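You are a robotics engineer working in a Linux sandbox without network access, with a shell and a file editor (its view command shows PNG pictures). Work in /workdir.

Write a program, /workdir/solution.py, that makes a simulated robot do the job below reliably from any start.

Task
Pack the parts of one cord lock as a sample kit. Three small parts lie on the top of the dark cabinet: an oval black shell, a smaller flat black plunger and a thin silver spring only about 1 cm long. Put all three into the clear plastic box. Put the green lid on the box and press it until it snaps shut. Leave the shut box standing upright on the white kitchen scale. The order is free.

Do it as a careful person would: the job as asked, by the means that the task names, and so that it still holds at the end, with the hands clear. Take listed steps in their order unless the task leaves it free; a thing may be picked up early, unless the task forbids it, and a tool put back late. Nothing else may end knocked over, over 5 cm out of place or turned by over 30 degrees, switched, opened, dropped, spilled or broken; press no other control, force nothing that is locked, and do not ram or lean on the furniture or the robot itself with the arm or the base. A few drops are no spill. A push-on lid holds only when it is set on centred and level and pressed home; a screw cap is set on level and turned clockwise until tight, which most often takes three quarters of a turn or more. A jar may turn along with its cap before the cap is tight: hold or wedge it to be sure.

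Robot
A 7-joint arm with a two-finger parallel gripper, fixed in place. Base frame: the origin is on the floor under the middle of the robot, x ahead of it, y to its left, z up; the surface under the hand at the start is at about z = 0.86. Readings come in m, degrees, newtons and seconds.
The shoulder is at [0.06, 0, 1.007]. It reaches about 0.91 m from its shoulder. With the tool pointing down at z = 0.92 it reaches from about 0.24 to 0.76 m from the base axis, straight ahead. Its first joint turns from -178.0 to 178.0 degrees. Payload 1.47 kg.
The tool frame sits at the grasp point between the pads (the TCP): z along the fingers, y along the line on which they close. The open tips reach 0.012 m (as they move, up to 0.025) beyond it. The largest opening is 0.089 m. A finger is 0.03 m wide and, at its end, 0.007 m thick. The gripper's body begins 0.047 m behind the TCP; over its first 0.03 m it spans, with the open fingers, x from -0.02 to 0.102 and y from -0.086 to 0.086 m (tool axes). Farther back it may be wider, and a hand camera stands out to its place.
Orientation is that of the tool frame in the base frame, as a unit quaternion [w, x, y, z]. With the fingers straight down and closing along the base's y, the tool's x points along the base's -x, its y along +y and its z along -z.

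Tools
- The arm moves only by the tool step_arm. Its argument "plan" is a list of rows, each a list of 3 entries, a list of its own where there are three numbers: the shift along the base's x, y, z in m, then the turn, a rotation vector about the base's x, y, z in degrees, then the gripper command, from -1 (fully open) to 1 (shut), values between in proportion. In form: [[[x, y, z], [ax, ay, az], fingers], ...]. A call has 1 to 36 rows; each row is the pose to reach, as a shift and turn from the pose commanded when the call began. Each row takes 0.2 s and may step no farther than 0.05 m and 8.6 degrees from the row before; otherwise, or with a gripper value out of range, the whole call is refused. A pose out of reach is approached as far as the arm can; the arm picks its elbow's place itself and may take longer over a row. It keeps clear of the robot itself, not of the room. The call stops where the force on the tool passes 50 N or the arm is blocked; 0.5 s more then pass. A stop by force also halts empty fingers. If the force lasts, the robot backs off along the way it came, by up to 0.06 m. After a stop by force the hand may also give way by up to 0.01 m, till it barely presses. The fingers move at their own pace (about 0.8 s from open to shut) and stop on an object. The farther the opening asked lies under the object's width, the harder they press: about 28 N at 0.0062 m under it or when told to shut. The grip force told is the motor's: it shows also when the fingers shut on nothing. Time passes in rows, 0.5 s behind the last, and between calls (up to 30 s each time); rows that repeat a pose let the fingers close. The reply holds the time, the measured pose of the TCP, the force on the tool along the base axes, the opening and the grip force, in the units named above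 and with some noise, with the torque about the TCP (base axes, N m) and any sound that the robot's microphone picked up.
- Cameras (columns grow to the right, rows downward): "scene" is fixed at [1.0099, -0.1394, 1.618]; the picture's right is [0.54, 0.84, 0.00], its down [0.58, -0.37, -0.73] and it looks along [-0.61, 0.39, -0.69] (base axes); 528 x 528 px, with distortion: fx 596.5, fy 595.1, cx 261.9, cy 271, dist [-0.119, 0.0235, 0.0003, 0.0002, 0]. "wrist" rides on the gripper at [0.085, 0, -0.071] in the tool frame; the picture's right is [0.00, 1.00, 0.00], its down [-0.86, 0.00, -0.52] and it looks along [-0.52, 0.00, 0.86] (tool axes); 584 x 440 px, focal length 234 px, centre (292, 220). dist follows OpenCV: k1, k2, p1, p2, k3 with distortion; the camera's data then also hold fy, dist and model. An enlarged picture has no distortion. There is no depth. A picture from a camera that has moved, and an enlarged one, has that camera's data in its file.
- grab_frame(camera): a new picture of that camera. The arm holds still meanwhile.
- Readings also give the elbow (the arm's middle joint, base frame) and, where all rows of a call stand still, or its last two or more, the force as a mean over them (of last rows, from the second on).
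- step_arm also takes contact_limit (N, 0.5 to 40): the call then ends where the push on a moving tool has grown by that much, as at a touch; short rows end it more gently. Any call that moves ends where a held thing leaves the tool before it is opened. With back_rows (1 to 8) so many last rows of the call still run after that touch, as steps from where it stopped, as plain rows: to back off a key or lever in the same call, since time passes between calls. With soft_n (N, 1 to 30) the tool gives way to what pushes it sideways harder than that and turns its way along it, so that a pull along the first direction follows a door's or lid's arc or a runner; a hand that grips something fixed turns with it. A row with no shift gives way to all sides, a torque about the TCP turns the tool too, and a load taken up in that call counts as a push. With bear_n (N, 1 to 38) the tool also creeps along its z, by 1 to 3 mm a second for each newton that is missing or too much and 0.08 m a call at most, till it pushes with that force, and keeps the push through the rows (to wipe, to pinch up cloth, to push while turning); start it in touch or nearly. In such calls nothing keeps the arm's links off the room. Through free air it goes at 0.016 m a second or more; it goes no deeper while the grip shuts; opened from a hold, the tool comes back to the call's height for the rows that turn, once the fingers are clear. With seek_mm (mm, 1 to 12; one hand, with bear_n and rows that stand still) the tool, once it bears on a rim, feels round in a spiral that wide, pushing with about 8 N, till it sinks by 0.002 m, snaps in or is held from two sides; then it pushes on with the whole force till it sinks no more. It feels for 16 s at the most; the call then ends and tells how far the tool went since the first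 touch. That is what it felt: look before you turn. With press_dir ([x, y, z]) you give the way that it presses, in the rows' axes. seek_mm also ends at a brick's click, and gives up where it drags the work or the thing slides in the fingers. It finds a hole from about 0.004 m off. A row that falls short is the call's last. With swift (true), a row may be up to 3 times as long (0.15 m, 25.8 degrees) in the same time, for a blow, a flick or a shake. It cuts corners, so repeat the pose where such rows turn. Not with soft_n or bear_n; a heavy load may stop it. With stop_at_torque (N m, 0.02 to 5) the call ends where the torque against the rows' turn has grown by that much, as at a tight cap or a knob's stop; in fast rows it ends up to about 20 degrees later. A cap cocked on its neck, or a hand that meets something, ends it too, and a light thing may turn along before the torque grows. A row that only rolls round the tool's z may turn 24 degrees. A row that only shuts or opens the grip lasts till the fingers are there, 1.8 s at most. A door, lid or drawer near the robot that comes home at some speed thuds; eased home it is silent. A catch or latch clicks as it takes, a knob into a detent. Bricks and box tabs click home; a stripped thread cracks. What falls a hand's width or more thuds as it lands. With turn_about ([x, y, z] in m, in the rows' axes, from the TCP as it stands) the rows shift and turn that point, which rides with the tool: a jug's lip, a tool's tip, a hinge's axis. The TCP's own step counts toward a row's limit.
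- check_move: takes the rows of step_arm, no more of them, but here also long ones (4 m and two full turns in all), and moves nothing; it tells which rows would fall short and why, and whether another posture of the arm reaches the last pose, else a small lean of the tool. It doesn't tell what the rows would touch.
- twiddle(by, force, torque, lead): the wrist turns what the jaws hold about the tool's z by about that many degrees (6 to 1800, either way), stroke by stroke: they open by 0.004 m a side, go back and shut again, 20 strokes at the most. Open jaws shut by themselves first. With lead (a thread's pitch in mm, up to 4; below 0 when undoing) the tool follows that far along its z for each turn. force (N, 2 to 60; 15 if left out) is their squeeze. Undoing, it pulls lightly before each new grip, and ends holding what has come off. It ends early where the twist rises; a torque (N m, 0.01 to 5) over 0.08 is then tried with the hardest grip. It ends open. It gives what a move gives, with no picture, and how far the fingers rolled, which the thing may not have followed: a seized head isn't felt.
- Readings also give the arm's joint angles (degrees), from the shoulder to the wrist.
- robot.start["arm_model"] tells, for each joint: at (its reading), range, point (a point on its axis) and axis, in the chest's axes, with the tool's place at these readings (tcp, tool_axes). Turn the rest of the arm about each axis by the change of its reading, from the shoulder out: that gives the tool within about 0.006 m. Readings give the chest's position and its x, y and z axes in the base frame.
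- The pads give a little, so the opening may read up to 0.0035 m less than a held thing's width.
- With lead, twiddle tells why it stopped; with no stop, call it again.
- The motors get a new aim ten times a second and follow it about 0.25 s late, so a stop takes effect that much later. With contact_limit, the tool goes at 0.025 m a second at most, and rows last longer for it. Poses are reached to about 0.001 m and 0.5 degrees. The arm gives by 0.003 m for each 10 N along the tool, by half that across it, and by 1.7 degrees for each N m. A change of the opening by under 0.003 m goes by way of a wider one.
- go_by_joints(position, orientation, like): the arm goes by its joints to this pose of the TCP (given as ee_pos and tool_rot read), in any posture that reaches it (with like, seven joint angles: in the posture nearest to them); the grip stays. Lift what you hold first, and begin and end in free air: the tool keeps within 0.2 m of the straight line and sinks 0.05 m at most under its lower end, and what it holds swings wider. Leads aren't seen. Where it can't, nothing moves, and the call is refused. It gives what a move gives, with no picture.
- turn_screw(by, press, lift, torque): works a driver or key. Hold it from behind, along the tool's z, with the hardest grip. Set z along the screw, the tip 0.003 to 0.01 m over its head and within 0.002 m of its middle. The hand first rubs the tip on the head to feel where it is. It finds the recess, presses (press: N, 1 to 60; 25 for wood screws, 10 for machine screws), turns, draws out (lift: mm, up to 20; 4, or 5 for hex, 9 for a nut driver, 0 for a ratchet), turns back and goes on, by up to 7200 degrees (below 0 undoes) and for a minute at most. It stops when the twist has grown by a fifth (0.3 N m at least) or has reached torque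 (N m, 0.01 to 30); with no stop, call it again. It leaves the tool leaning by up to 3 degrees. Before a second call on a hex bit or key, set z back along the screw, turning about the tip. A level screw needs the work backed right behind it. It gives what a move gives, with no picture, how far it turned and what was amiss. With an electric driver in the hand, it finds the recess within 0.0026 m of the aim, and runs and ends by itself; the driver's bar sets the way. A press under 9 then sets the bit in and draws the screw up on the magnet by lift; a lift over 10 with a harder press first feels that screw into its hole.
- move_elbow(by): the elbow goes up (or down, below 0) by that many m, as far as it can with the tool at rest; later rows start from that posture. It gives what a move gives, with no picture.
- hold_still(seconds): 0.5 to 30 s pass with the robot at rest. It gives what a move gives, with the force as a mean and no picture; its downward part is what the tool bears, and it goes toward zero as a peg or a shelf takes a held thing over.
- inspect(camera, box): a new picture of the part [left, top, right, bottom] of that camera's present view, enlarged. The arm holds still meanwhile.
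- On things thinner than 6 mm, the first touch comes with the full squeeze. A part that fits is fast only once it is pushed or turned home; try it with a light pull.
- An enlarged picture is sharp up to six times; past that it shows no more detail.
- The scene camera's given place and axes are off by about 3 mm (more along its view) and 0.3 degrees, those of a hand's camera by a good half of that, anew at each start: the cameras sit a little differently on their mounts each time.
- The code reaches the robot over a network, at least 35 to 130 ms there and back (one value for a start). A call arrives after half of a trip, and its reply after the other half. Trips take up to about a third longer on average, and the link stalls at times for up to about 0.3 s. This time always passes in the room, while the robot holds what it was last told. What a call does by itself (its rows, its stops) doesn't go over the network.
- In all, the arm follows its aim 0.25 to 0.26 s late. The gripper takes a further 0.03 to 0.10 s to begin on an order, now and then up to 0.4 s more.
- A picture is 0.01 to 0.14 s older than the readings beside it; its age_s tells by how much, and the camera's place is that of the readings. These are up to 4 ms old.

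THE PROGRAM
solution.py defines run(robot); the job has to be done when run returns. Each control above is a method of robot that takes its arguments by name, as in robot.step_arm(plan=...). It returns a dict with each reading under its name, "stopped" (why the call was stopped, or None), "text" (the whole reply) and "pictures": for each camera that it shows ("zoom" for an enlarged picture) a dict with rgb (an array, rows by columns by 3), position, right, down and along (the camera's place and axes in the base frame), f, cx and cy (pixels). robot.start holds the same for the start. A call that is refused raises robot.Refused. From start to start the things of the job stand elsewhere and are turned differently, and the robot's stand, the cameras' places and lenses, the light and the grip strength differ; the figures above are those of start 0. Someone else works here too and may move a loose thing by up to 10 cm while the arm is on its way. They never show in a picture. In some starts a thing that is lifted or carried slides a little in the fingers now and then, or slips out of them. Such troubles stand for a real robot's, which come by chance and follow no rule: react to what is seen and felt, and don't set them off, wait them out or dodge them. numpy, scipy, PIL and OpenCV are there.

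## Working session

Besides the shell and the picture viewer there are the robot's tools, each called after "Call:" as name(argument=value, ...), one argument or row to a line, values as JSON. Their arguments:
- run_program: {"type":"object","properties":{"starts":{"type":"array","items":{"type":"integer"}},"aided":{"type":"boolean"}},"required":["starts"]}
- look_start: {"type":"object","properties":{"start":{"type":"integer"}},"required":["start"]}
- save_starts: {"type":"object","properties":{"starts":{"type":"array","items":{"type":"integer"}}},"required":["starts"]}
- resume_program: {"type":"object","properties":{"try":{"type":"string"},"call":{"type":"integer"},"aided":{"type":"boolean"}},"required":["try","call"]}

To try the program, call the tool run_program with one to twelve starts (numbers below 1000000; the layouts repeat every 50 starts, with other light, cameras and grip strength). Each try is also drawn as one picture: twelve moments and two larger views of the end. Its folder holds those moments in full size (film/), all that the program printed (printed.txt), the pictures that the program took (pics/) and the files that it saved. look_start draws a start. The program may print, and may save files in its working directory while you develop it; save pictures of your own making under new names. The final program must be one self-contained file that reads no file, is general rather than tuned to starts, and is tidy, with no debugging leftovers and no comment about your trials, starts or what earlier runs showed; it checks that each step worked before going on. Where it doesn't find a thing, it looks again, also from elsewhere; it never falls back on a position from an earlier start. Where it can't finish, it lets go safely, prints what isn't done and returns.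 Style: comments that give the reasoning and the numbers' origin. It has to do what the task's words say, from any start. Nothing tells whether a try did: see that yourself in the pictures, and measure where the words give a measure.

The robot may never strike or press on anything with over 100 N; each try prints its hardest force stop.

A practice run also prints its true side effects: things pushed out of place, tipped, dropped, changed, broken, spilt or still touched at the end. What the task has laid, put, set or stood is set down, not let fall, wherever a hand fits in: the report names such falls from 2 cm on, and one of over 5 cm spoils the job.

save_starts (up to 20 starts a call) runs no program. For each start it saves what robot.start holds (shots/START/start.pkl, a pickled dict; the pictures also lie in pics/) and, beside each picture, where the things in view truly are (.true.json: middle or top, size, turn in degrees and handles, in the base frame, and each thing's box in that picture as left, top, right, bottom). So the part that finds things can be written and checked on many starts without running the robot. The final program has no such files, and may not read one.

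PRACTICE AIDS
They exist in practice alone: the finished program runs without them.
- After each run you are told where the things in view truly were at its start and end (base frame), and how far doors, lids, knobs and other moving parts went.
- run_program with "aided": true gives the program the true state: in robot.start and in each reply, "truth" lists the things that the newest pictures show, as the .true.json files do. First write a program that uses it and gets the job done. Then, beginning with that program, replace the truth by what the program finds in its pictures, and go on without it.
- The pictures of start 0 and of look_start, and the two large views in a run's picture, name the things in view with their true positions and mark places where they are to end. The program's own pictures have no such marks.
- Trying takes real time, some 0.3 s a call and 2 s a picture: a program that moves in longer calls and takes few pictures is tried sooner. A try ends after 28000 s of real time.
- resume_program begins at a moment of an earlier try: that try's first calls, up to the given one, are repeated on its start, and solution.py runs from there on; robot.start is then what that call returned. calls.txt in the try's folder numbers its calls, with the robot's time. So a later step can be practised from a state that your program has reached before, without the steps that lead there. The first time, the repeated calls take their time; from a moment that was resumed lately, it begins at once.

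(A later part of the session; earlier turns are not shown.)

```bash
cd /workdir/dev && cat p2_vision.py
```

```text
class Plan:
    """A square of a level plane, redrawn from a picture as if seen from straight above.
    Columns run along the base's x, rows along its y."""

    def __init__(self, view, centre, half, step):
        self.view, self.centre, self.step = view, np.array(centre, float), step
        self.middle = int(half / step)
        rows, columns = np.mgrid[:2 * self.middle + 1, :2 * self.middle + 1]
        self.points = self.place(columns, rows)
        self.rgb, self.seen = view.sample(self.points, step)

    def place(self, column, row):
        offset = np.stack([column - self.middle, row - self.middle, np.zeros_like(row)], axis=-1)
        return self.centre + offset * self.step


class Frame:
    """The top of a thing; its own x runs along its length. It lies level unless `up` tells otherwise."""

    def __init__(self, centre, heading, length=0.0, width=0.0, up=UP):
        self.centre, self.heading, self.length, self.width = np.array(centre, float), heading, length, width
        along = unit(heading) - UP * (unit(heading) @ up) / up[2]
        self.up, self.along = up, along / np.linalg.norm(along)
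        self.across = np.cross(up, self.along)
        self.tilt = float(np.degrees(np.arccos(min(up[2], 1.0))))
        self.highest = self.centre[2] + (abs(self.along[2]) * length + abs(self.across[2]) * width) / 2

    def world(self, x, y=0.0):
        return self.centre + np.multiply.outer(x, self.along) + np.multiply.outer(y, self.across)

    def local(self, points):
        """Along and across, as seen from above."""
        offset = np.asarray(points) - self.centre
        return offset @ unit(self.heading), offset @ unit(self.heading + 90)

    def moved(self, centre, heading, up=UP):
        return Frame(centre, heading, self.length, self.width, up)

    def raised(self, height):
        return self.moved(self.centre + UP * height, self.heading)

    def grid(self, step):
        """Points all over it, at most a step apart."""
        x, y = np.meshgrid(*(np.linspace(-size / 2, size / 2, int(size / step) + 2) for size in (self.length, self.width)))
        return self.world(x.ravel(), y.ravel())

    def covers(self, points, margin=0.0):
        x, y = self.local(points)
        return (abs(x) < self.length / 2 + margin) & (abs(y) < self.width / 2 + margin)


# ------------------------------------------------------------------ seeing the large things
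def tones(rgb):
    """Log colours: their differences do not depend on exposure or colour cast. The offset tames dark grain."""
    return np.log(rgb + 12.0)


def greenness(rgb):
    tone = tones(rgb)
    return tone[..., 1] - np.maximum(tone[..., 0], tone[..., 2])


def is_wood(rgb):
    """Dark and reddish. The pink floor is as red but far lighter, walls are grey, beige in shade is yellower."""
    red, green, blue = np.moveaxis(rgb, -1, 0)
    steps_down = -np.diff(tones(rgb))       # red to green, green to blue
    return ((red > 1.22 * green) & (red > 1.3 * blue) & (red > 22) & (red + green + blue < 250)
            & (steps_down[..., 0] > 1.1 * steps_down[..., 1]))


def best_fit(plan, layers, headings, allowed=True):
    """Slide and turn a shape over a plan. Each layer is a field with the shape's points and their weights,
    as complex numbers; the weights turn `order` times as fast as the shape. Returns score, place and heading."""
    cells = len(plan.seen)
    size = [fft.next_fast_len(cells + int(abs(layers[0][1]).max() / plan.step) + 1)] * 2      # nothing wraps round
    spectra = [fft.fft2(layer[0].astype("c8"), size) for layer in layers]
    best = 0.0, plan.centre, 0.0
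    for heading in headings:
        turn, product = np.exp(1j * np.radians(heading)), 0.0
        for spectrum, (_, points, weights, order) in zip(spectra, layers):
            places, kernel = np.round(points * turn / plan.step), np.zeros(size, "c8")
            np.add.at(kernel, (places.imag.astype(int), places.real.astype(int)), weights * turn ** order)
            product += spectrum * fft.fft2(kernel).conj()
        score = allowed * fft.ifft2(product).real[:cells, :cells]
        if score.max() > best[0]:
            best = float(score.max()), plan.points.reshape(-1, 3)[score.argmax()], heading
    return best


class Outline:
    """The top edge of a thing: a rounded rectangle, as points with outward normals (complex numbers)."""

    def __init__(self, name, length, width, corner, share, green=False):
        self.name, self.length, self.width, self.green = name, length, width, green
        self.share = share      # this much of it must fit in a close picture
        a, b = length / 2 - corner, width / 2 - corner
        hubs = [complex(a, b), complex(-a, b), complex(-a, -b), complex(a, -b)]
        points, normals, weights = [], [], []
        for k, hub in enumerate(hubs):
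            arc = np.exp(0.5j * np.pi * (k + np.linspace(0, 1, 8)))
            side = np.linspace(hub, hubs[(k + 1) % 4], int(abs(hub - hubs[(k + 1) % 4]) / 0.004))[1:-1]
            points += [*(hub + corner * arc), *(side + corner * arc[-1])]
            normals += [*arc, *np.full(len(side), arc[-1])]
            # Each corner and each side counts an eighth, or any two long lines would pass for the thing.
            weights += [*np.full(8, 1 / 64), *np.full(len(side), 1 / 8 / len(side))]
        self.points, self.normals, self.weights = np.array(points), np.array(normals), np.array(weights)

    def match(self, view, around, half, allowed=None):
        """Best place in a square of the plane through `around`, and the share of the outline that has
        an edge along it there. Edges count by direction alone, since the clear box is lighter than
        the wood but darker than the scale."""
        plan = Plan(view, around, half + self.length / 2, 0.0025)
        tone = cv2.GaussianBlur(tones(plan.rgb), (0, 0), 1.0)
        slope = np.gradient(tone, axis=1) + 1j * np.gradient(tone, axis=0)
        power = (abs(slope) ** 2).sum(-1)
        field = (slope ** 2).sum(-1) / (power + 0.012 ** 2)     # squaring drops the sign; under 0.012 a cell is grain
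        if self is BOX:     # clear plastic never makes as hard an edge as the white scale does
            field /= 1 + (ndimage.maximum_filter(power, 5) / 0.8 ** 2) ** 2
        green = greenness(plan.rgb)
        field *= ndimage.binary_erosion(plan.seen & (self.green | (green < 0.2)), iterations=3)
        wanted = plan.seen if allowed is None else plan.seen & allowed(plan.points)
        if self is not SCALE:       # the lid may lie on the scale
            wanted = wanted & ((cv2.blur(green, (20, 20)) > 0.1) == self.green)
        score, centre, heading = best_fit(plan, [(field, self.points, self.normals ** 2 * self.weights, 2)],
                                          range(0, 180, 3), wanted)
        return score, Frame(centre, heading, self.length, self.width)

    def refine(self, view, frame, tilting=False):
        """Fit the outline to the outermost sharp edge near it. Its apparent size gives its height, and
        its apparent shape its tilt. Returns the share of it that fits within 1 mm, and the better frame."""
        share = 0.0
        for window in (0.02, 0.015, 0.01) * tilting + (0.006, 0.004, 0.002):
            offsets = np.arange(window, -window, -0.0002)
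            strip = self.points[:, None, None] + self.normals[:, None, None] * (
                offsets[:, None] + 1j * np.linspace(-0.0015, 0.0015, 5))
            rgb, seen = view.sample(frame.world(strip.real, strip.imag))
            rgb = rgb.mean(axis=2)
            profile = np.clip(greenness(rgb), 0, 0.25)[..., None] if self.green else tones(rgb)
            slope = np.linalg.norm(ndimage.gaussian_filter1d(profile, 2.5, axis=1, order=1), axis=-1) / 0.2
            peaks = (slope == ndimage.maximum_filter1d(slope, 15, axis=1)) & (slope > 0.04)    # per mm
            peaks[:, [0, -1]] = False
            found = peaks.any(axis=1) & seen.all(axis=(1, 2)) & (self.green | (greenness(rgb).min(axis=1) < 0.2))
            if found.mean() < 0.25:
                return 0.0, frame
            edge = offsets[peaks.argmax(axis=1)][found]
            # How far each point seems to move outwards for a small shift and turn of the thing.
            points = frame.world(self.points.real, self.points.imag)[found]
            normals = frame.world(self.normals.real, self.normals.imag)[found] - frame.centre
            rays = points - view.position
            pull = normals - np.outer((normals * rays).sum(axis=1) / (rays @ frame.up), frame.up)
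            model = np.hstack([pull, np.cross(points - frame.centre, pull) * (tilting, tilting, 1)])
            fit = optimize.least_squares(lambda q: model @ q - edge, np.zeros(6), lambda q: model, x_scale="jac",
                                         loss="cauchy", f_scale=max(window / 12, 0.0005))
            share = self.weights[found] @ (abs(fit.fun) < 0.001)
            turn = Rotation.from_rotvec(fit.x[3:] * (tilting, tilting, 1))
            if turn.apply(frame.up)[2] < 0.5 or np.linalg.norm(fit.x[:3]) > 0.1:
                return 0.0, frame
            frame = frame.moved(frame.centre + fit.x[:3], heading_of(turn.apply(frame.along)), turn.apply(frame.up))
        return share, frame


BOX = Outline("box", 0.162, 0.090, 0.025, 0.75)
LID = Outline("lid", 0.170, 0.098, 0.029, 0.6, green=True)
SCALE = Outline("scale", 0.220, 0.170, 0.018, 0.5)       # the box hides part of its edge


def way_to_wood(views):
    """The direction from the shoulder to the largest patch of wood within reach at the cabinet's height."""
    plans = [Plan(view, at_height(SHOULDER, TABLE_Z), 0.85, 0.005) for view in views]
    labels, count = ndimage.label(ndimage.binary_opening(
        np.any([is_wood(plan.rgb) & plan.seen for plan in plans], axis=0), iterations=4))
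    if not count:
        return 0.0
    return azimuth(plans[0].points[labels == np.bincount(labels[labels > 0]).argmax()].mean(axis=0))


def find_cabinet(views, length=0.92, width=0.52):
    """The cabinet's top, with `across` pointing at the wall behind it, or None: the rectangle that holds most
    wood, and along which that most often meets something lighter in a sharp edge. Glare has no such edge."""
    wood, edges = False, 0.0
    for view in views:
        plan = Plan(view, at_height(SHOULDER, TABLE_Z), 1.27, 0.005)
        shown = ndimage.binary_opening(is_wood(plan.rgb) & plan.seen, iterations=2)
        light = cv2.GaussianBlur(tones(plan.rgb).mean(axis=-1), (0, 0), 1.0)
        slope = np.gradient(light, axis=1) + 1j * np.gradient(light, axis=0)
        slope *= ndimage.binary_dilation(shown, iterations=5) & ndimage.binary_erosion(plan.seen, iterations=3)
        wood, edges = wood | shown, edges + slope * abs(slope) / (abs(slope) ** 2 + 0.12 ** 2) / len(views)
    sides = [(normal, normal * (out / 2 + 1j * along))
             for normal, out, size in ((1, length, width), (-1, length, width), (1j, width, length), (-1j, width, length))
             for along in np.arange(-size / 2, size / 2, plan.step)]
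    normals, border = np.array(sides).T
    inside = Frame(np.zeros(3), 0.0, length - 0.02, width - 0.02).grid(0.02) @ (1, 1j, 0)
    # A metre of edge counts 1, and a top full of wood 4.
    layers = [(edges, border, normals * plan.step, 1), (wood, inside, 4 / len(inside), 0)]
    rough = best_fit(plan, layers, range(0, 180, 2))[2]
    score, centre, heading = best_fit(plan, layers, rough + np.arange(-2, 2.1, 0.25))
    if score < 2.0:
        return None
    return Frame(centre, heading + 180 * (unit(heading + 90) @ (centre - SHOULDER) < 0), length, width)


def find_clutter(cabinet, overviews, scene):
    """Points of the cabinet's top where something stands: no picture shows wood there.
    Glare, and the stretched image of a tall thing, lie elsewhere in each."""
    points = cabinet.world(*np.meshgrid(*(np.arange(0.015 - size / 2, size / 2 - 0.012, 0.005)
                                          for size in (cabinet.length, cabinet.width))))
    wood, shown = np.zeros((2, *points.shape[:2]), bool)
    for view in [*overviews, scene]:
        rgb, seen = view.sample(points, 0.005)
        wood |= seen & is_wood(rgb)
        if view is not scene:
            shown |= seen & (view.project(points)[1] < 255)       # the open fingers begin at this row
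    return points[ndimage.binary_opening(shown & ~wood, np.ones((6, 6)))]       # 30 mm: larger than the parts
```

```bash
cd /workdir/dev && cat p3_parts.py p4_arm.py
```

```text
# ------------------------------------------------------------------ seeing the small parts
PARTS = ("spring", "shell", "plunger")


class Part(Frame):
    def __init__(self, centre, heading, length, width, dark):
        super().__init__(centre, heading, length, width)
        # Shell 22 x 15 mm, plunger 16 x 12 mm (4 mm on edge), spring 12 x 3 mm; blur adds about 1 mm.
        plunger = width > 0.0062 or (dark and length > 0.0153)
        self.kind = "shell" if length > 0.0205 else "plunger" if plunger else "spring"


def find_parts(view, around, half, on_wood):
    """Small sharp things on a plain ground in the plane through `around`. All three are greyer
    than the wood, which their shadows are not; on a light ground the black ones are far darker."""
    plan = Plan(view, around, half, 0.0005)
    tone = cv2.GaussianBlur(tones(plan.rgb), (0, 0), 1.0)
    light, red = tone.mean(axis=-1), cv2.GaussianBlur(tone[..., 0] - tone[..., 2], (0, 0), 0.7)
    sharpness = np.hypot(*np.gradient(light)) / 0.5     # per mm: 0.02 on wood, over 0.2 on a part

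    def ground(channel):        # the median over 40 mm, twice the largest part
        coarse = cv2.resize(channel, None, fx=0.2, fy=0.2, interpolation=cv2.INTER_AREA)
        return cv2.resize(ndimage.median_filter(coarse, 17), channel.shape[::-1])

    contrast = ground(red) - red
    if not on_wood:
        dark = ground(light) - light
        gleam = ndimage.maximum_filter(-dark, 5) > 0.2      # the plastic's highlights are as grey, but light
        contrast = np.maximum(0.35 * dark, 2 * contrast * ~gleam)
    # Cutting at half the local peak keeps grey streaks of the grain from joining a part.
    odd = contrast > np.clip(0.5 * ndimage.maximum_filter(contrast, 41), 0.1, 0.17)
    odd = ndimage.binary_fill_holes(ndimage.binary_closing(odd, iterations=2))
    labels, _ = ndimage.label(ndimage.binary_opening(odd))
    parts = []
    for label, (rows, columns) in enumerate(ndimage.find_objects(labels), 1):
        if min(rows.start, columns.start) < 14:
            continue
        window = np.s_[rows.start - 14:rows.stop + 14, columns.start - 14:columns.stop + 14]
        blob = labels[window] == label
        if not 60 < blob.sum() < 1700 or not plan.seen[window].all():       # 15 to 425 square mm
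            continue
        distance = ndimage.distance_transform_edt(~blob)
        ring = (distance > 3) & (distance < 14)
        ring_red, ring_light = red[window][ring], light[window][ring]
        mixed = (abs(ring_red - np.median(ring_red)) > 0.13) | (abs(ring_light - np.median(ring_light)) > 0.6)
        if mixed.mean() > 0.25 or np.percentile(sharpness[window][blob], 85) < (0.1 if on_wood else 0.04):
            continue        # a corner of something large, or a soft stain
        cells = np.argwhere(blob)[:, ::-1]
        axes = np.linalg.eigh(np.cov(cells.T))[1]
        width, length = (np.ptp(cells @ axes, axis=0) + 1) * plan.step
        if 0.008 < length < 0.028 and width < 0.021:
            column, row = cells.mean(axis=0) + (columns.start - 14, rows.start - 14)
            dark = light[window][blob].mean() < np.median(ring_light) + 0.2
            parts.append(Part(plan.place(column, row), heading_of(axes[:, 1]), length, width, dark))
    return parts


def has_coils(view, part):
    """In a close picture the brightness along a spring ripples by 10 %, along a gleaming edge by 1 %."""
    x, y = np.meshgrid(np.arange(-0.005, 0.005, 0.0002), np.arange(-0.001, 0.0011, 0.0002))
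    line = tones(view.sample(part.world(x, y))[0]).mean(axis=(0, 2))
    return np.std(ndimage.gaussian_filter1d(line, 0.8) - ndimage.gaussian_filter1d(line, 4)) > 0.035


# ------------------------------------------------------------------ the arm
def facing(heading, point):
    """The same heading, counted from straight outwards, so that turns never cross the wrist's stop."""
    return azimuth(point) + wrap(heading - azimuth(point))


def in_reach(pose, spare=0.01):
    """By the arm model, the wrist's hinge lies 0.247 m behind the TCP and 0.076 m off the tool's axis,
    and the arm spans 0.649 m to it. Nearer than 0.19 m the arm meets itself."""
    offset = pose.world([0, 0, -0.247]) - SHOULDER
    along = offset @ pose.R[:, 2]
    aside = np.sqrt(max(offset @ offset - along ** 2, 0.0))
    return np.hypot(along, aside - 0.076) < 0.649 - spare and np.hypot(*offset[:2]) > 0.19


def hull(opening):
    """Points on the hand in the tool frame, as slices (x from, x to, half width, z) measured in pictures of it."""
    half = opening / 2
    slices = [(-0.015, 0.015, half + 0.007, TIP), (-0.016, 0.016, half + 0.015, 0.016),        # fingers
              (-0.016, 0.016, half + 0.017, -0.015), (-0.014, 0.014, half + 0.035, -0.032),
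              (-0.008, 0.008, min(half + 0.051, 0.087), -0.043),                                # knuckles
              (-0.023, 0.03, 0.053, -0.047), (-0.057, 0.035, 0.053, -0.082),                    # body
              (0.075, 0.112, 0.015, -0.064), (0.04, 0.112, 0.015, -0.095),                      # camera
              (-0.057, 0.055, 0.06, -0.16), (-0.055, 0.055, 0.055, -0.3)]                       # wrist
    return np.array([(x, y, z) for back, front, side, z in slices
                     for x in np.linspace(back, front, 4) for y in np.linspace(-side, side, 5)])


def steps(start, poses, stride, turn=8.0):
    """Rows from start through the poses, none longer than stride metres or turn degrees."""
    rows = []
    for pose in poses:
        angle = abs(pose.heading - start.heading) + np.hypot(pose.pitch - start.pitch, pose.roll - start.roll)
        count = int(max(np.linalg.norm(pose.p - start.p) / stride, angle / turn) - 1e-6) + 1
        rows += [start.blend(pose, (k + 1) / count) for k in range(count)]
        start = pose
    return rows


class Arm:
    """`pose` is the pose last commanded, from which all rows count; `measured` lies within 1.5 mm of it."""

    def __init__(self, robot):
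        self.robot = robot
        self.opening = FULL_OPEN        # as commanded; `width` is what the fingers read
        self.snapped = False
        self.read(robot.start)
        self.pose = self.measured

    def read(self, reply):
        pose = Pose.from_reading(reply)
        middle = azimuth(pose.p) - reply["joint angles"][6]     # tells which way the wrist is wound
        self.measured = Pose(pose.p, middle + wrap(pose.heading - middle), pose.pitch, pose.roll)
        self.width = reply["grip_width"]
        self.snapped |= "snap" in str(reply.get("heard"))

    def run(self, rows, **options):
        """Follow the rows. True if they ended at a touch; any other stop is a mishap."""
        fingers = float(np.clip(1 - 2 * self.opening / FULL_OPEN, -1, 1))
        size = 36 if abs(rows[-1].heading - self.pose.heading) < 120 else 20    # under half a turn a call
        for first in range(0, len(rows), size):
            part, start = rows[first:first + size], self.pose
            plan = [[(row.p - start.p).tolist(), start.turn_to(row).tolist(), fingers] for row in part]
            try:
                reply = self.robot.step_arm(plan=plan, **options)
            except self.robot.Refused as refusal:
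                raise Mishap(f"a move was refused ({refusal})") from refusal
            self.read(reply)
            self.pose, stopped = part[-1], reply["stopped"]
            if stopped and "as much as was asked" in stopped:       # the command stays on the rows' line
                self.pose = min(steps(start, part, 0.0002), key=lambda row: np.linalg.norm(row.p - self.measured.p))
                return True
            if stopped:
                self.pose = self.measured
                raise Mishap(f"the arm {stopped.split(';')[0]}")
        # Small errors are mostly the joints' sticking and differ with each move; large ones are real.
        error = self.measured.p - self.pose.p
        if np.linalg.norm(error) > 0.004 or np.linalg.norm(self.pose.turn_to(self.measured)) > 1.5:
            self.pose = self.measured
        else:
            self.pose = self.pose.shifted(0.2 * error)
        return False

    def move(self, poses, stride=0.04):
        rows = steps(self.pose, poses, stride)
        self.run(rows + rows[-1:] * 2)

    def rise(self, height):
        self.move([self.pose.shifted(UP * height)], 0.01)

    def grip(self, opening):
        self.opening = opening
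        self.run([self.pose] * 3)

    def feel(self, goal, slow=0.008, beyond=0.005, force=1.5):
        """Go down to the goal until something is touched: at 25 mm/s, and from `slow` above it at 5 mm/s,
        at which the arm's lag of 0.25 s adds only about 2 N. Returns how far above the goal that was."""
        near = goal.shifted(UP * min(slow, self.pose.p[2] - goal.p[2]))
        rows = steps(self.pose, [near], 0.005) + steps(near, [goal.shifted(-UP * beyond)], 0.001)
        return self.measured.p[2] - goal.p[2] if self.run(rows, contact_limit=force) else -np.inf

    def picture(self):
        return View(self.robot.grab_frame(camera="wrist")["pictures"]["wrist"])

    def close_up(self, point, radius):
        """Enlarged picture of a level patch, kept above row 238, where the fingertips come in."""
        x, y, z = (self.pose.local([point + radius * unit(h) for h in range(0, 360, 30)]) - CAMERA).T
        sine, cosine = np.sin(np.radians(CAMERA_LEAN)), np.cos(np.radians(CAMERA_LEAN))
        pixels = (292, 220) + 234 * (np.array([y, -x * cosine - z * sine]) / (z * cosine - x * sine)).T
        shape = np.array([584 / 440, 1])
        half = shape * np.clip(max(np.ptp(pixels, axis=0) / 2 / shape), 37, 118)     # 37: six times enlarged
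        middle = np.clip((pixels.min(axis=0) + pixels.max(axis=0)) / 2, half, (584, 238) - half)
        box = [int(edge) for edge in (*(middle - half), *(middle + half))]
        return View(self.robot.inspect(camera="wrist", box=box)["pictures"]["zoom"])
```

```bash
cd /workdir/dev && cat p5_room.py
```

```text
# ------------------------------------------------------------------ moving and looking in the room
SCALE_Z = TABLE_Z + 0.018       # top of the scale
CLUTTER_HEIGHT = 0.28            # other things are taken to be as tall as a large flask
BOX_RIM = 0.060                 # the box's outline above its foot
BOX_FLOOR = 0.003
DROOP = 0.02                    # by which an end of the box may sink if it turns in the fingers
LID_RIM = 0.024                 # the lid's outline above the feet of its two tabs
LID_SEAT = 0.0065               # and above the box's outline when it is on
HEIGHTS = {"scale": [SCALE_Z], "box": [TABLE_Z + BOX_RIM, SCALE_Z + BOX_RIM],
           "lid": [TABLE_Z + LID_RIM, TABLE_Z + BOX_RIM + LID_SEAT, SCALE_Z + BOX_RIM + LID_SEAT]}


class Room:
    """What is known of the cabinet and the things on it, and how the hand gets about among them."""

    def __init__(self, arm):
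        self.arm = arm
        self.surveyed = False
        self.cabinet = None
        self.pan = None                 # the scale's weighing pan, with `across` pointing at the wall
        self.things = {}                # name: where it was last seen
        self.clutter = np.zeros((0, 3))     # points under whatever else stands on the cabinet
        self.no_parts = []              # spots that looked like a part from afar but were none
        self.held = None                # name of what the hand carries, that thing and the hand at the pick
        self.load = np.zeros((0, 3))    # its corners in the tool frame

    def take(self, name, pose, corners):
        self.held, self.load = (name, self.things.pop(name), pose), pose.local(corners)

    def carried(self):
        """Where the held thing is if it has kept its place in the fingers."""
        _, thing, pick = self.held
        pose = self.arm.measured
        return thing.moved(pose.world(pick.local(thing.centre)), thing.heading + pose.heading - pick.heading)

    def leave(self):
        if self.held is not None:
            self.things[self.held[0]] = self.carried()
        self.held, self.load = None, np.zeros((0, 3))

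    def past_wall(self, points):
        if self.cabinet is None:
            return -np.inf
        return self.cabinet.local(points)[1].max() - self.cabinet.width / 2 + 0.012      # the edge is known to 8 mm

    def near_clutter(self, points, margin):
        if not len(self.clutter):
            return np.zeros(len(points), bool)
        return spatial.distance.cdist(points[:, :2], self.clutter[::3, :2]).min(axis=1) < margin

    def headroom(self, points, margin, ignore=()):
        """Least height of the points over the cabinet and the things on it, widened by the margin."""
        ground = TABLE_Z + CLUTTER_HEIGHT * self.near_clutter(points, min(margin, 0.025))
        for name, thing in self.things.items():
            if name not in ignore:      # tops lie up to 4 mm above the outlines
                ground = np.maximum(ground, thing.covers(points, margin) * (thing.highest + 0.004))
        return (points[:, 2] - ground).min()

    def fits(self, pose, opening, margin, name):
        """Whether the hand, at work on the named thing, keeps that far from all the others."""
        return self.headroom(pose.world(hull(opening)), margin, [name]) > -0.001

    def allows(self, pose, opening=0.04, spare=0.01):
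        """In reach, with the wrist well off its stop (175 degrees) and the hand off the wall and the clutter."""
        if not in_reach(pose, spare) or abs(pose.heading - azimuth(pose.p)) > 140:
            return False
        points = pose.world(hull(opening))
        low = points[points[:, 2] < TABLE_Z + CLUTTER_HEIGHT + 0.015]
        return self.past_wall(points) < 0 and not self.near_clutter(low, 0.025).any()

    def detour(self, goal):
        """Two poses to pass with a load so that, should it slip, it lands on bare wood, away from the edges.
        It comes over the scale from one side, clear of the button, and has done its turning by then."""
        pose, load, scale = self.arm.pose, self.carried(), self.things["scale"]
        grasp = pose.local(load.centre)
        start, end = load.centre, goal.world(grasp)
        entries = [end]
        if scale.covers(end) and not scale.covers(start, 0.02):
            entries = self.pan.world(np.array([1, -1]) * (scale.width + load.length + 0.02) / 2, self.pan.local(end)[1])
        bends = np.vstack([start, self.cabinet.grid(0.03)])
        bends = bends[np.hypot(*(bends - SHOULDER).T[:2]) < max(flat_distance(p, SHOULDER) for p in (start, end)) + 0.02]

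        def cost(a, b):     # a risky metre counts nine
            way = np.linspace(a, b, 25)
            risky = ~self.cabinet.covers(way, -0.04 - 0.4 * load.length)
            for name in {"scale", "lid"} & self.things.keys():
                risky |= self.things[name].covers(way, 0.01 + 0.4 * load.length)
            return np.hypot(*(b - a).T[:2]) * (1 + 8 * risky.mean(axis=0))

        costs = np.array([cost(start[None], bends) + cost(entry[None], bends) + cost(entry, end) for entry in entries])
        side, best = np.unravel_index(costs.argmin(), costs.shape)
        bend, entry = bends[best], entries[side]
        share = flat_distance(start, bend) / (flat_distance(start, bend) + flat_distance(bend, entry) + 1e-9)
        return [turned.at(at_height(point - turned.R @ grasp, min(pose.p[2], goal.p[2])))
                for point, turned in ((bend, pose.blend(goal, share)), (entry, goal))]

    def travel(self, goal, wary=False):
        """Go to the goal no higher than need be, so that nothing can fall far: 15 mm over whatever
        comes within 35 mm, which covers the corners that the arm cuts. Loads go at 0.1 m/s.
        If wary, the load goes over the scale by touch: it takes 3 N to shift that."""
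        arm = self.arm
        shape = np.vstack([hull(max(arm.width, arm.opening)), self.load])
        stops, stride = ([goal], 0.035) if self.held is None else ([*self.detour(goal), goal], 0.02)
        path = []
        for pose in [arm.pose] + steps(arm.pose, stops, stride):
            pose = pose.shifted(UP * max(0.015 - self.headroom(pose.world(shape), 0.035), 0.0))
            if self.cabinet is not None:
                pose = pose.shifted(-self.cabinet.across * max(self.past_wall(pose.world(shape)), 0.0))
            for _ in range(30):
                if in_reach(pose):
                    break
                pose = pose.shifted(unit(azimuth(pose.p)) * np.copysign(0.004, 0.4 - flat_distance(pose.p, SHOULDER)))
            path.append(pose)
        z = np.array([pose.p[2] for pose in path])
        z = np.minimum(np.maximum.accumulate(z), np.maximum.accumulate(z[::-1])[::-1])      # no dips
        path = [pose.at(at_height(pose.p, h)) for pose, h in zip(path, z)] + [goal]
        free = len(path)
        if wary:
            free = max(1, np.argmax([self.things["scale"].covers(pose.world(self.load), 0.03).any() for pose in path]))
        arm.move(path[:free], 0.045)
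        if wary and arm.run(steps(arm.pose, path[free:], 0.045), contact_limit=1.5):
            raise Mishap("the box met the scale")

    def viewpoint(self, point, distance, heading=None):
        """A pose with the camera as straight above the point as may be. A pitch of 12 degrees puts
        the point in the middle of the part of the picture that the fingers leave free."""
        outward = azimuth(point)
        wanted = outward if heading is None else heading
        options = itertools.product(np.arange(-0.2, 0.6, 0.01), (0, 0.06, 0.12),
                                    {wanted, (wanted + outward) / 2, outward, outward - 45, outward + 45})
        for back, higher, heading in sorted(options, key=lambda o: abs(o[0]) + 1.5 * o[1] + 0.004 * abs(o[2] - wanted)):
            pitch, roll, _ = np.degrees(np.arctan2(back * unit(heading - outward), distance + higher))
            pose = Pose(point + UP * (distance + higher) - unit(outward) * back, heading, 12 + pitch, roll)
            pose = pose.shifted(-pose.R @ CAMERA)
            if self.allows(pose, FULL_OPEN):
                return pose
        raise Mishap("there is no place to look from")

    def look(self, point, distance, radius, heading=None):
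        self.travel(self.viewpoint(point, distance, heading))
        return self.arm.close_up(point, radius)

    def overview(self, direction, radius):
        """A wide picture from 0.5 m above the cabinet, with the camera looking straight down."""
        self.arm.opening = FULL_OPEN
        pose = Pose(at_height(SHOULDER, TABLE_Z + 0.5) + radius * unit(direction), direction, CAMERA_LEAN)
        self.travel(pose.shifted(-pose.R @ CAMERA))
        return self.arm.picture()

    def survey(self):
        """Find the cabinet, starting towards the wood in the first pictures, then note the large things."""
        start = {name: View(picture) for name, picture in self.arm.robot.start["pictures"].items()}
        direction = way_to_wood(start.values())
        for turn in (0, 25, -25, 60, -60, 100, -100):
            view = self.overview(direction + turn, 0.47)
            cabinet = find_cabinet([view])
            if cabinet is not None:
                break
        else:
            raise Mishap("the cabinet was not found")
        self.cabinet, self.pan, self.no_parts = cabinet, None, []
        for outline in (SCALE, LID, BOX):
            frame = self.things.get(outline.name) or self.spot(outline, view)
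            if frame is not None:
                self.things[outline.name] = frame
        views = [view] + [self.overview_of(along) for along in (0.3, -0.23)]
        self.cabinet = find_cabinet(views) or cabinet
        self.clutter = find_clutter(self.cabinet, views, start["scene"])
        for thing in self.things.values():
            self.explain(thing)
        self.surveyed = True

    def overview_of(self, along):
        middle = self.cabinet.world(along)
        return self.overview(azimuth(middle), np.clip(flat_distance(middle, SHOULDER), 0.42, 0.52))

    def explain(self, thing):
        """What lies under a known thing, or is hidden by it, is no clutter."""
        self.clutter = self.clutter[~thing.covers(self.clutter, 0.045)]

    def may_be(self, outline, points):
        """Whether the thing's outline could be centred there. The box is as high as what it stands on makes it."""
        free = self.cabinet.covers(points, 0.02)
        if outline is BOX and "scale" in self.things:
            scale = self.things["scale"]
            free &= scale.covers(points, 0.06) if points[0, 0, 2] > HEIGHTS["box"][0] + 0.012 else ~scale.covers(points)
        return free

    def spot(self, outline, view, not_at=()):
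        """The likeliest place of a large thing in a wide picture, or None."""
        def allowed(points):
            free = self.may_be(outline, points)
            for place in not_at:
                free &= np.linalg.norm(points - at_height(place, points[0, 0, 2]), axis=-1) > 0.04
            return free

        found = [outline.match(view, at_height(self.cabinet.centre, z), self.cabinet.length / 2, allowed)
                 for z in HEIGHTS[outline.name]]
        score, frame = max(found, key=lambda pair: pair[0])
        return frame if score > 0.45 else None

    def measure(self, outline, view, near):
        """The thing in a close picture, up to 0.12 m from `near`, and whether its outline fits well."""
        heights, fits = np.array(HEIGHTS[outline.name]), []
        for z in heights:
            score, frame = outline.match(view, at_height(near, z), 0.12, lambda points: self.may_be(outline, points))
            if score > 0.4:
                fits.append((*outline.refine(view, frame), frame))
        if not fits:
            return None, False
        share, fitted, frame = max(fits, key=lambda fit: fit[0])
        z = heights[abs(heights - fitted.centre[2]).argmin()]
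        if outline is LID and (share < 0.95 or abs(z - fitted.centre[2]) > 0.006):      # it may lean on something
            tilted_share, tilted = max((outline.refine(view, fit[2], True) for fit in fits), key=lambda fit: fit[0])
            if tilted_share >= max(share, outline.share) and tilted.tilt > 3:
                return tilted, True
        if share < outline.share or abs(z - fitted.centre[2]) > 0.025:
            return frame, False
        if abs(z - fitted.centre[2]) > 0.008 and outline is not SCALE:
            return fitted, True         # it lies on something
        ray = fitted.centre - view.position
        return fitted.moved(view.position + ray * (z - view.position[2]) / ray[2], fitted.heading), True

    def guesses(self, outline):
        """Places worth a close look: where the thing was last seen, then what wide pictures from several
        places suggest. In those the clear box does not show on the white scale, so that is tried as well."""
        if outline.name in self.things:
            yield self.things[outline.name].centre
        if outline is BOX and "scale" in self.things:
            yield self.things["scale"].centre + UP * BOX_RIM
        tried = []
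        for along in (0.0, -0.25, 0.25, 0.0):
            frame = self.spot(outline, self.overview_of(along), tried)
            if frame is not None:
                tried.append(frame.centre)
                yield frame.centre

    def locate(self, outline, distance=0.3, heading=None):
        """A large thing, measured from straight above it, and that picture."""
        for place in self.guesses(outline):
            for _ in range(3):      # follow it if it lies off the picture's middle
                view = self.look(place, distance, outline.length / 2 + 0.05, heading)
                frame, good = self.measure(outline, view, place)
                if good:
                    self.things[outline.name] = frame
                    self.explain(frame)
                if frame is None or flat_distance(frame.centre, place) < 0.03:
                    break
                place = frame.centre
            if good:
                return frame, view
        raise Mishap(f"the {outline.name} was not found")

    def check_unmoved(self, outline, view):
        """Things can be moved while the arm is on its way, so they are checked at the last moment.
        The hand or the box hides up to half of the outline then."""
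        last = self.things[outline.name]
        if outline.refine(view, last)[0] < 0.5:
            score, frame = outline.match(view, last.centre, 0.11, lambda points: self.may_be(outline, points))
            if score > 0.4 and (flat_distance(frame.centre, last.centre) > 0.012
                                or abs(wrap(frame.heading - last.heading, 180)) > 8):
                self.things[outline.name] = frame
                raise Mishap(f"the {outline.name} has been moved")

    def measure_pan(self):
        """The pan lies 0.018 m behind the scale's middle; display and button are on the side away from the wall."""
        scale, _ = self.locate(SCALE, 0.36)
        heading = scale.heading + (180 if scale.along @ self.cabinet.across < 0 else 0)
        self.pan = Frame(scale.centre + 0.018 * unit(heading), heading - 90, 0.146, 0.14)

    def check_scale(self, view):
        pan, self.pan = self.pan, None      # it is measured anew if the check fails
        self.check_unmoved(SCALE, view)
        self.pan = pan

    def stands_on_pan(self, box):
        return self.pan.covers(box.centre, -0.027) and abs(box.centre[2] - SCALE_Z - BOX_RIM) < 0.008

    def in_the_open(self, point):
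        """Whether the hand could stand there turned any way: its fingers need 35 mm, and its knuckles,
        which only the box is high enough to meet, 70 mm."""
        return self.cabinet.covers(point, -0.04) and not any(
            self.things[name].covers(point, margin)
            for name, margin in (("scale", 0.035), ("lid", 0.035), ("box", 0.07)) if name in self.things)

    def free_places(self, lid):
        """Where else on the cabinet the lid could lie, 45 mm clear of all things and of where it is now.
        Places near it and far from both the wall and the front edge come first."""
        middles = sorted(self.cabinet.grid(0.03), key=lambda middle: (
            flat_distance(middle, lid.centre) + 2 * max(abs(self.cabinet.local(middle)[1]) - 0.08, 0.0)))
        for middle, turn in itertools.product(middles, (0, 90)):
            place = lid.moved(middle + UP * LID_RIM, lid.heading + turn)
            points = place.grid(0.02)
            if (self.cabinet.covers(points, -0.02).all() and not self.near_clutter(points, 0.05).any()
                    and not any(thing.covers(points, 0.045).any() for thing in self.things.values())):
                yield place

    def on_wood(self, points, view):
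        """Which points of the cabinet's top the picture shows bare, with 4 mm to spare."""
        bare = self.cabinet.covers(points, -0.005)
        for name in HEIGHTS.keys() & self.things.keys():
            thing = self.things[name]
            for z in np.linspace(TABLE_Z, thing.centre[2], 3):
                ray = points - view.position
                bare &= ~thing.covers(view.position + ray * (z - view.position[2]) / ray[..., 2:], 0.004)
        return bare

    def parts_on_cabinet(self, view, around, half):
        parts = find_parts(view, at_height(around, TABLE_Z + 0.003), half, on_wood=True)
        return [part for part in parts
                if self.on_wood(part.centre, view) and not self.near_clutter(part.centre[None], 0.03)[0]]

    def locate_part(self, kinds):
        """One of these parts. Look closely where they were last seen; else go over the cabinet patch by patch,
        nearest first, and then once more from lower down. None if they are nowhere."""
        origin = next((self.things[kind].centre for kind in kinds if kind in self.things), at_height(SHOULDER, TABLE_Z))
        spots = self.cabinet.grid(0.02)
        spots = spots[(np.linalg.norm(spots - SHOULDER, axis=1) < 0.86) & ~self.near_clutter(spots, 0.08)]
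        for distance, radius in ((0.42, 0.14), (0.32, 0.1)):
            left = spots
            while True:
                for kind in kinds:
                    if self.confirm_part(kind):
                        return self.things[kind]
                if len(left) < 4:
                    break
                nearest = left[np.linalg.norm(left - origin, axis=1).argmin()]
                middle = left[np.linalg.norm(left - nearest, axis=1) < 1.1 * radius].mean(axis=0)
                view = self.look(middle, distance, radius)
                for part in self.parts_on_cabinet(view, middle, 1.8 * radius):
                    if all(flat_distance(part.centre, spot) > 0.012 for spot in self.no_parts):
                        self.things[part.kind] = part
                u, v = view.project(left)       # a part is only found whole, so 40 pixels of border don't count
                seen = (abs(u - view.width / 2) < view.width / 2 - 40) & (abs(v - view.height / 2) < view.height / 2 - 40)
                left = left[~seen & (np.linalg.norm(left - nearest, axis=1) > 0.03)]
        return None

    def confirm_part(self, kind):
        last = self.things.pop(kind, None)
        if last is None:
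            return False
        view = self.look(at_height(last.centre, TABLE_Z), 0.2, 0.05)
        for part in sorted(self.parts_on_cabinet(view, last.centre, 0.08),
                           key=lambda part: -flat_distance(part.centre, last.centre)):
            if part.kind != "spring" or has_coils(view, part):
                self.things[part.kind] = part
            else:
                self.no_parts.append(part.centre)
        return kind in self.things
```

```bash
cd /workdir/dev && sed -n 1,235p p6_job.py
```

```text
# ------------------------------------------------------------------ the job
class RimGrip:
    """A pinch from above on a long side, or an end, of the box or lid. `side` tells on which side of the tool's y
    the thing lies, `offset` how far the hand is from the middle of that side, `depth` how far down the tips go."""

    def __init__(self, side, depth, pitch, offset, at_end=False):
        self.side, self.depth, self.pitch, self.offset, self.at_end = side, depth, pitch, offset, at_end

    @staticmethod
    def for_box(side, pitch, offset):
        """Even the upper corner of the 30 mm wide tips goes 21 mm down the wall."""
        return RimGrip(side, 0.021 + 0.015 * np.tan(np.radians(abs(pitch))), pitch, offset)

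    @staticmethod
    def for_lid(side, pitch=0.0, offset=0.0, at_end=False):
        """The lower corner of the tips stands in the lid's recess, 1 mm below its outline."""
        return RimGrip(side, 0.001 - 0.015 * np.tan(np.radians(abs(pitch))), pitch, offset, at_end)

    def pose(self, thing, flip, roll=0.0):
        turn = flip + 90 * self.at_end
        heading = facing(thing.heading + turn, thing.centre)
        out = 0.078 if self.at_end else 0.042       # the rims of both are about that far from the middle
        place = complex(self.offset, self.side * out) * np.exp(1j * np.radians(turn))
        rim = thing.world(place.real, place.imag)
        lean = -np.degrees(np.arcsin([thing.up @ unit(heading), thing.up @ unit(heading - 90)]))
        pose = Pose(rim, heading, self.pitch + lean[0], self.side * roll + lean[1])
        return pose.shifted((self.depth - TIP) * pose.R[:, 2])


def corners(thing, height):
    """Points all over the top and the foot of a thing."""
    top = thing.grid(0.05)
    return np.vstack([top, top - thing.up * height])


def strain(pose):
    return abs(pose.heading - azimuth(pose.p))


class Job:
    SAG = 6.0       # degrees by which the box hangs when held by one tapered wall
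    SLOTS = {"shell": -0.025, "spring": 0.0, "plunger": 0.025}      # along the box; leaves room for the fingers

    def __init__(self, robot):
        self.arm = Arm(robot)
        self.room = Room(self.arm)
        self.way_back = None        # the pose that puts the held thing back on the cabinet
        self.lid_loose = False      # whether the lid may have been left on top of something
        self.tried = []             # all grips so far
        self.released = set()       # parts let go of on the box's floor
        self.packed = set()
        self.on_scale = False
        self.looked_under_lid = False

    # -------------------------------------------------------------- taking and leaving
    def cheapest(self, name, choices):
        """Choices are (cost, grip pose, ...). A grip much like an earlier one costs more, so that a second try differs."""
        if not choices:
            raise Mishap(f"the {name} is out of reach")

        def cost(choice):
            return choice[0] + 25 * sum(flat_distance(old.p, choice[1].p) < 0.015
                                        and np.linalg.norm(old.turn_to(choice[1])) < 20 for old in self.tried)

        return min(choices, key=cost)[1:]

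    def holds(self, name):
        """The lid's rim reads 12 mm, the box's 7 mm, and the parts 10 to 23 mm; empty fingers read 0."""
        if not 0.003 < self.arm.width < 0.03:
            raise Mishap(f"the fingers do not hold the {name}")

    def release(self, opening, rise):
        self.arm.grip(opening)
        self.room.leave()
        self.arm.rise(rise)

    def let_go(self):
        """After a mishap: put back whatever is still held, and lift the hand clear."""
        arm, room = self.arm, self.room
        if room.held is not None:
            with contextlib.suppress(Mishap):
                self.holds("load")
                room.travel(self.way_back.shifted(UP * 0.02))
            with contextlib.suppress(Mishap):       # down by touch, also if the way back was barred
                self.holds("load")
                foot = arm.pose.world(room.load)[:, 2].min()
                arm.feel(arm.pose.shifted(UP * (TABLE_Z - foot)), slow=0.025, beyond=DROOP + 0.012)
        room.leave()
        with contextlib.suppress(Mishap):
            arm.grip(min(arm.width + 0.01, FULL_OPEN))
        with contextlib.suppress(Mishap):
            arm.rise(max(1.0 - arm.pose.p[2], 0.01))

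    # -------------------------------------------------------------- the box
    def box_goal(self):
        """Crosswise on the front half of the pan, where the hand has room from the wall.
        It is shifted and turned towards the robot only if the lid could not be put on otherwise."""
        pan = self.room.pan
        options = [Frame(pan.world(x, y) + UP * BOX_RIM, pan.heading + turn, BOX.length, BOX.width)
                   for turn in (0, 8, -8, 15, -15) for x in (0, 0.012, -0.012) for y in (-0.02, -0.027, -0.034)]
        return next((goal for spare in (0.02, 0.015, 0.01, 0.005) for goal in options if self.lid_grips(goal, spare)),
                    options[0])

    def move_box(self, box):
        """Take it by a wall, near the middle: farther along, its weight slowly twists it in the fingers."""
        arm, room, goal = self.arm, self.room, self.box_goal()
        choices = []
        for side, flip, end, pitch, offset in itertools.product(
                (1, -1), (0, 180), (0, 180), range(-10, 46, 5), (0, 0.01, -0.01, 0.02, -0.02)):
            grip = RimGrip.for_box(side, pitch, offset)
            place = grip.pose(goal, end, self.SAG)
            if not room.allows(place.shifted(UP * 0.03)):
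                continue
            for roll in np.arange(self.SAG, 37, 5):
                pick = grip.pose(box, flip, roll)
                if room.allows(pick.shifted(UP * 0.015)):
                    cost = abs(pitch) + 2 * roll + 1500 * abs(offset) + 0.1 * (strain(pick) + strain(place))
                    choices.append((cost, pick, place, grip.pose(box, flip, self.SAG)))
                    break
        pick, place, level = self.cheapest("box", choices)
        arm.opening = 0.035
        room.travel(pick.shifted(-0.055 * pick.R[:, 2]))
        room.check_unmoved(BOX, arm.picture())
        self.tried.append(pick)
        if arm.run(steps(arm.pose, [pick], 0.005), contact_limit=3):
            raise Mishap("the fingers met something above the box")
        arm.grip(0.0)
        self.holds("box")
        room.take("box", level, corners(box, BOX_RIM + DROOP))
        self.way_back = pick
        arm.rise(0.015)
        room.travel(place.shifted(UP * (DROOP + 0.015)), wary=True)
        self.holds("box")
        # If one end lands first, 6 N turn the box level in the fingers. The next look tells how it stands.
        arm.feel(place, slow=0.025, beyond=0.008, force=6)
        self.release(0.03, 0.04)

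    # -------------------------------------------------------------- the parts
    def contents(self, box):
        floor = box.centre - UP * (BOX_RIM - BOX_FLOOR - 0.003)
        view = self.room.look(floor, 0.22, 0.06)
        parts = find_parts(view, floor, 0.1, on_wood=False)
        return {part.kind for part in parts if box.covers(part.centre, -0.012)}

    def part_grips(self, part, skews):
        """Free poses with the fingertips on the cabinet either side of the part, each with its cost and opening.
        `skews` gives the cost of each angle to a grip across it. A pitched hand stands on one corner
        of each tip, so it grips near that corner."""
        room, choices = self.room, []
        ground = at_height(part.centre, TABLE_Z)
        leans = [(0, slide) for slide in (0, 0.006, -0.006, 0.01, -0.01)]
        leans += [(pitch, -np.sign(pitch) * min(0.004 + 0.0005 * abs(pitch), 0.0125))
                  for pitch in (6, 12, 18, 24, 30, 36, 42, -6, -12)]
        for flip, sign, skew, spare, (pitch, slide) in itertools.product((0, 180), (1, -1), skews, (0.016, 0.009), leans):
            opening = unit(skew) @ (part.width, part.length, 0) + spare
            pose = Pose(ground, facing(part.heading + flip + sign * skew, ground), pitch)
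            pose = pose.shifted(-pose.R @ [slide, 0, TIP])
            pose = pose.shifted(UP * (TABLE_Z - pose.world(hull(opening))[:, 2].min()))
            if room.allows(pose.shifted(UP * 0.012)) and room.fits(pose, opening, 0.001, part.kind):
                cost = (skews[skew] + pitch ** 2 / 20 + abs(pitch) + 0.05 * strain(pose) - 1000 * spare + 500 * abs(slide)
                        + sum(20 for margin in (0.004, 0.008) if not room.fits(pose, opening, margin, part.kind)))
                choices.append((cost, pose, opening))
        return choices

    def straddle(self, part, pose, opening):
        self.arm.opening = opening
        self.room.travel(pose.shifted(UP * 0.045))
        self.tried.append(pose)
        if abs(self.arm.feel(pose)) > 0.0025:
            raise Mishap(f"the fingers did not come down beside the {part.kind}")

    def slide_out(self, part):
        """Where there is no room to grip a part, cage it loosely between the fingers and slide it into the open."""
        arm, room, choices = self.arm, self.room, []
        for (cost, pose, opening), way in itertools.product(self.part_grips(part, {0: 0, 20: 0, 40: 5, 60: 15}), (1, -1)):
            for length in np.arange(0.02, 0.2, 0.02):
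                shift = way * length * pose.R[:, 1]
                end = pose.shifted(shift)
                if not (room.allows(end.shifted(UP * 0.012)) and room.fits(end, part.width + 0.003, 0.001, part.kind)):
                    break
                if room.in_the_open(part.centre + shift):
                    choices.append((cost + 200 * length, pose, opening, shift))
                    break
        pose, opening, shift = self.cheapest(part.kind, choices)
        self.straddle(part, pose, opening)
        arm.grip(part.width + 0.003)
        if arm.run(steps(arm.pose, [arm.pose.shifted(shift + UP * 0.0003)] * 3, 0.005), contact_limit=5):
            raise Mishap(f"the {part.kind} could not be slid out")
        room.things[part.kind] = part.moved(part.centre + shift, pose.heading)
        arm.rise(0.04)

    def slot(self, box, kind):
        """The pose that has the held part on the box's floor. Only along the box is there room for the knuckles."""
        floor = box.world(np.sign(box.along @ self.room.cabinet.along) * self.SLOTS[kind]) - UP * (BOX_RIM - BOX_FLOOR)
        heading = azimuth(floor) + wrap(box.heading + 90 - azimuth(floor), 180)
        for pitch in (8, 12, 16, 20):
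            pose = Pose(floor, heading, pitch)
            pose = pose.shifted(-pose.R @ [-0.004, 0, TIP] + UP * 0.011 * np.sin(np.radians(pitch)))
            if self.room.allows(pose.shifted(UP * 0.075)):
                return pose
        raise Mishap("the inside of the box is out of reach")

    def pack(self, part):
        arm, room, kind = self.arm, self.room, part.kind
        slot = self.slot(room.things["box"], kind)
        # The spring must be taken squarely by its ends: the pads ride over its 3 mm of round, or shoot it away.
        choices = self.part_grips(part, {90: 0, 83: 15} if kind == "spring" else {0: 0, 15: 16, 30: 30, 50: 40, 90: 24})
        if not choices:
            self.slide_out(part)
            return
        pick, opening = self.cheapest(kind, choices)
        self.straddle(part, pick, opening)
        arm.grip(0.0)
        self.holds(kind)
        room.take(kind, arm.pose, corners(part, 0.003))
        self.way_back = pick
        arm.rise(0.012)
        room.travel(slot.shifted(UP * 0.075))
        self.holds(kind)
        if not -0.004 < arm.feel(slot, slow=0.012) < 0.012:
            raise Mishap(f"the {kind} did not come down on the box's floor")
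        self.release(arm.width + 0.007, 0.075)
        self.released.add(kind)

    # -------------------------------------------------------------- the lid
    def lid_grips(self, box, spare=0.003, grips=(RimGrip.for_lid(1), RimGrip.for_lid(-1))):
        """The ways in which the hand can hold the lid over this box, and push it from the same side."""
        ways = []
        for grip, end in itertools.product(grips, (0, 180)):
            pose = grip.pose(box.raised(LID_SEAT + 0.026), end)
            if all(self.room.allows(pose.shifted(-grip.side * back * pose.R[:, 1]), spare=spare) for back in (0, 0.023)):
                ways.append((grip, end))
        return ways
```

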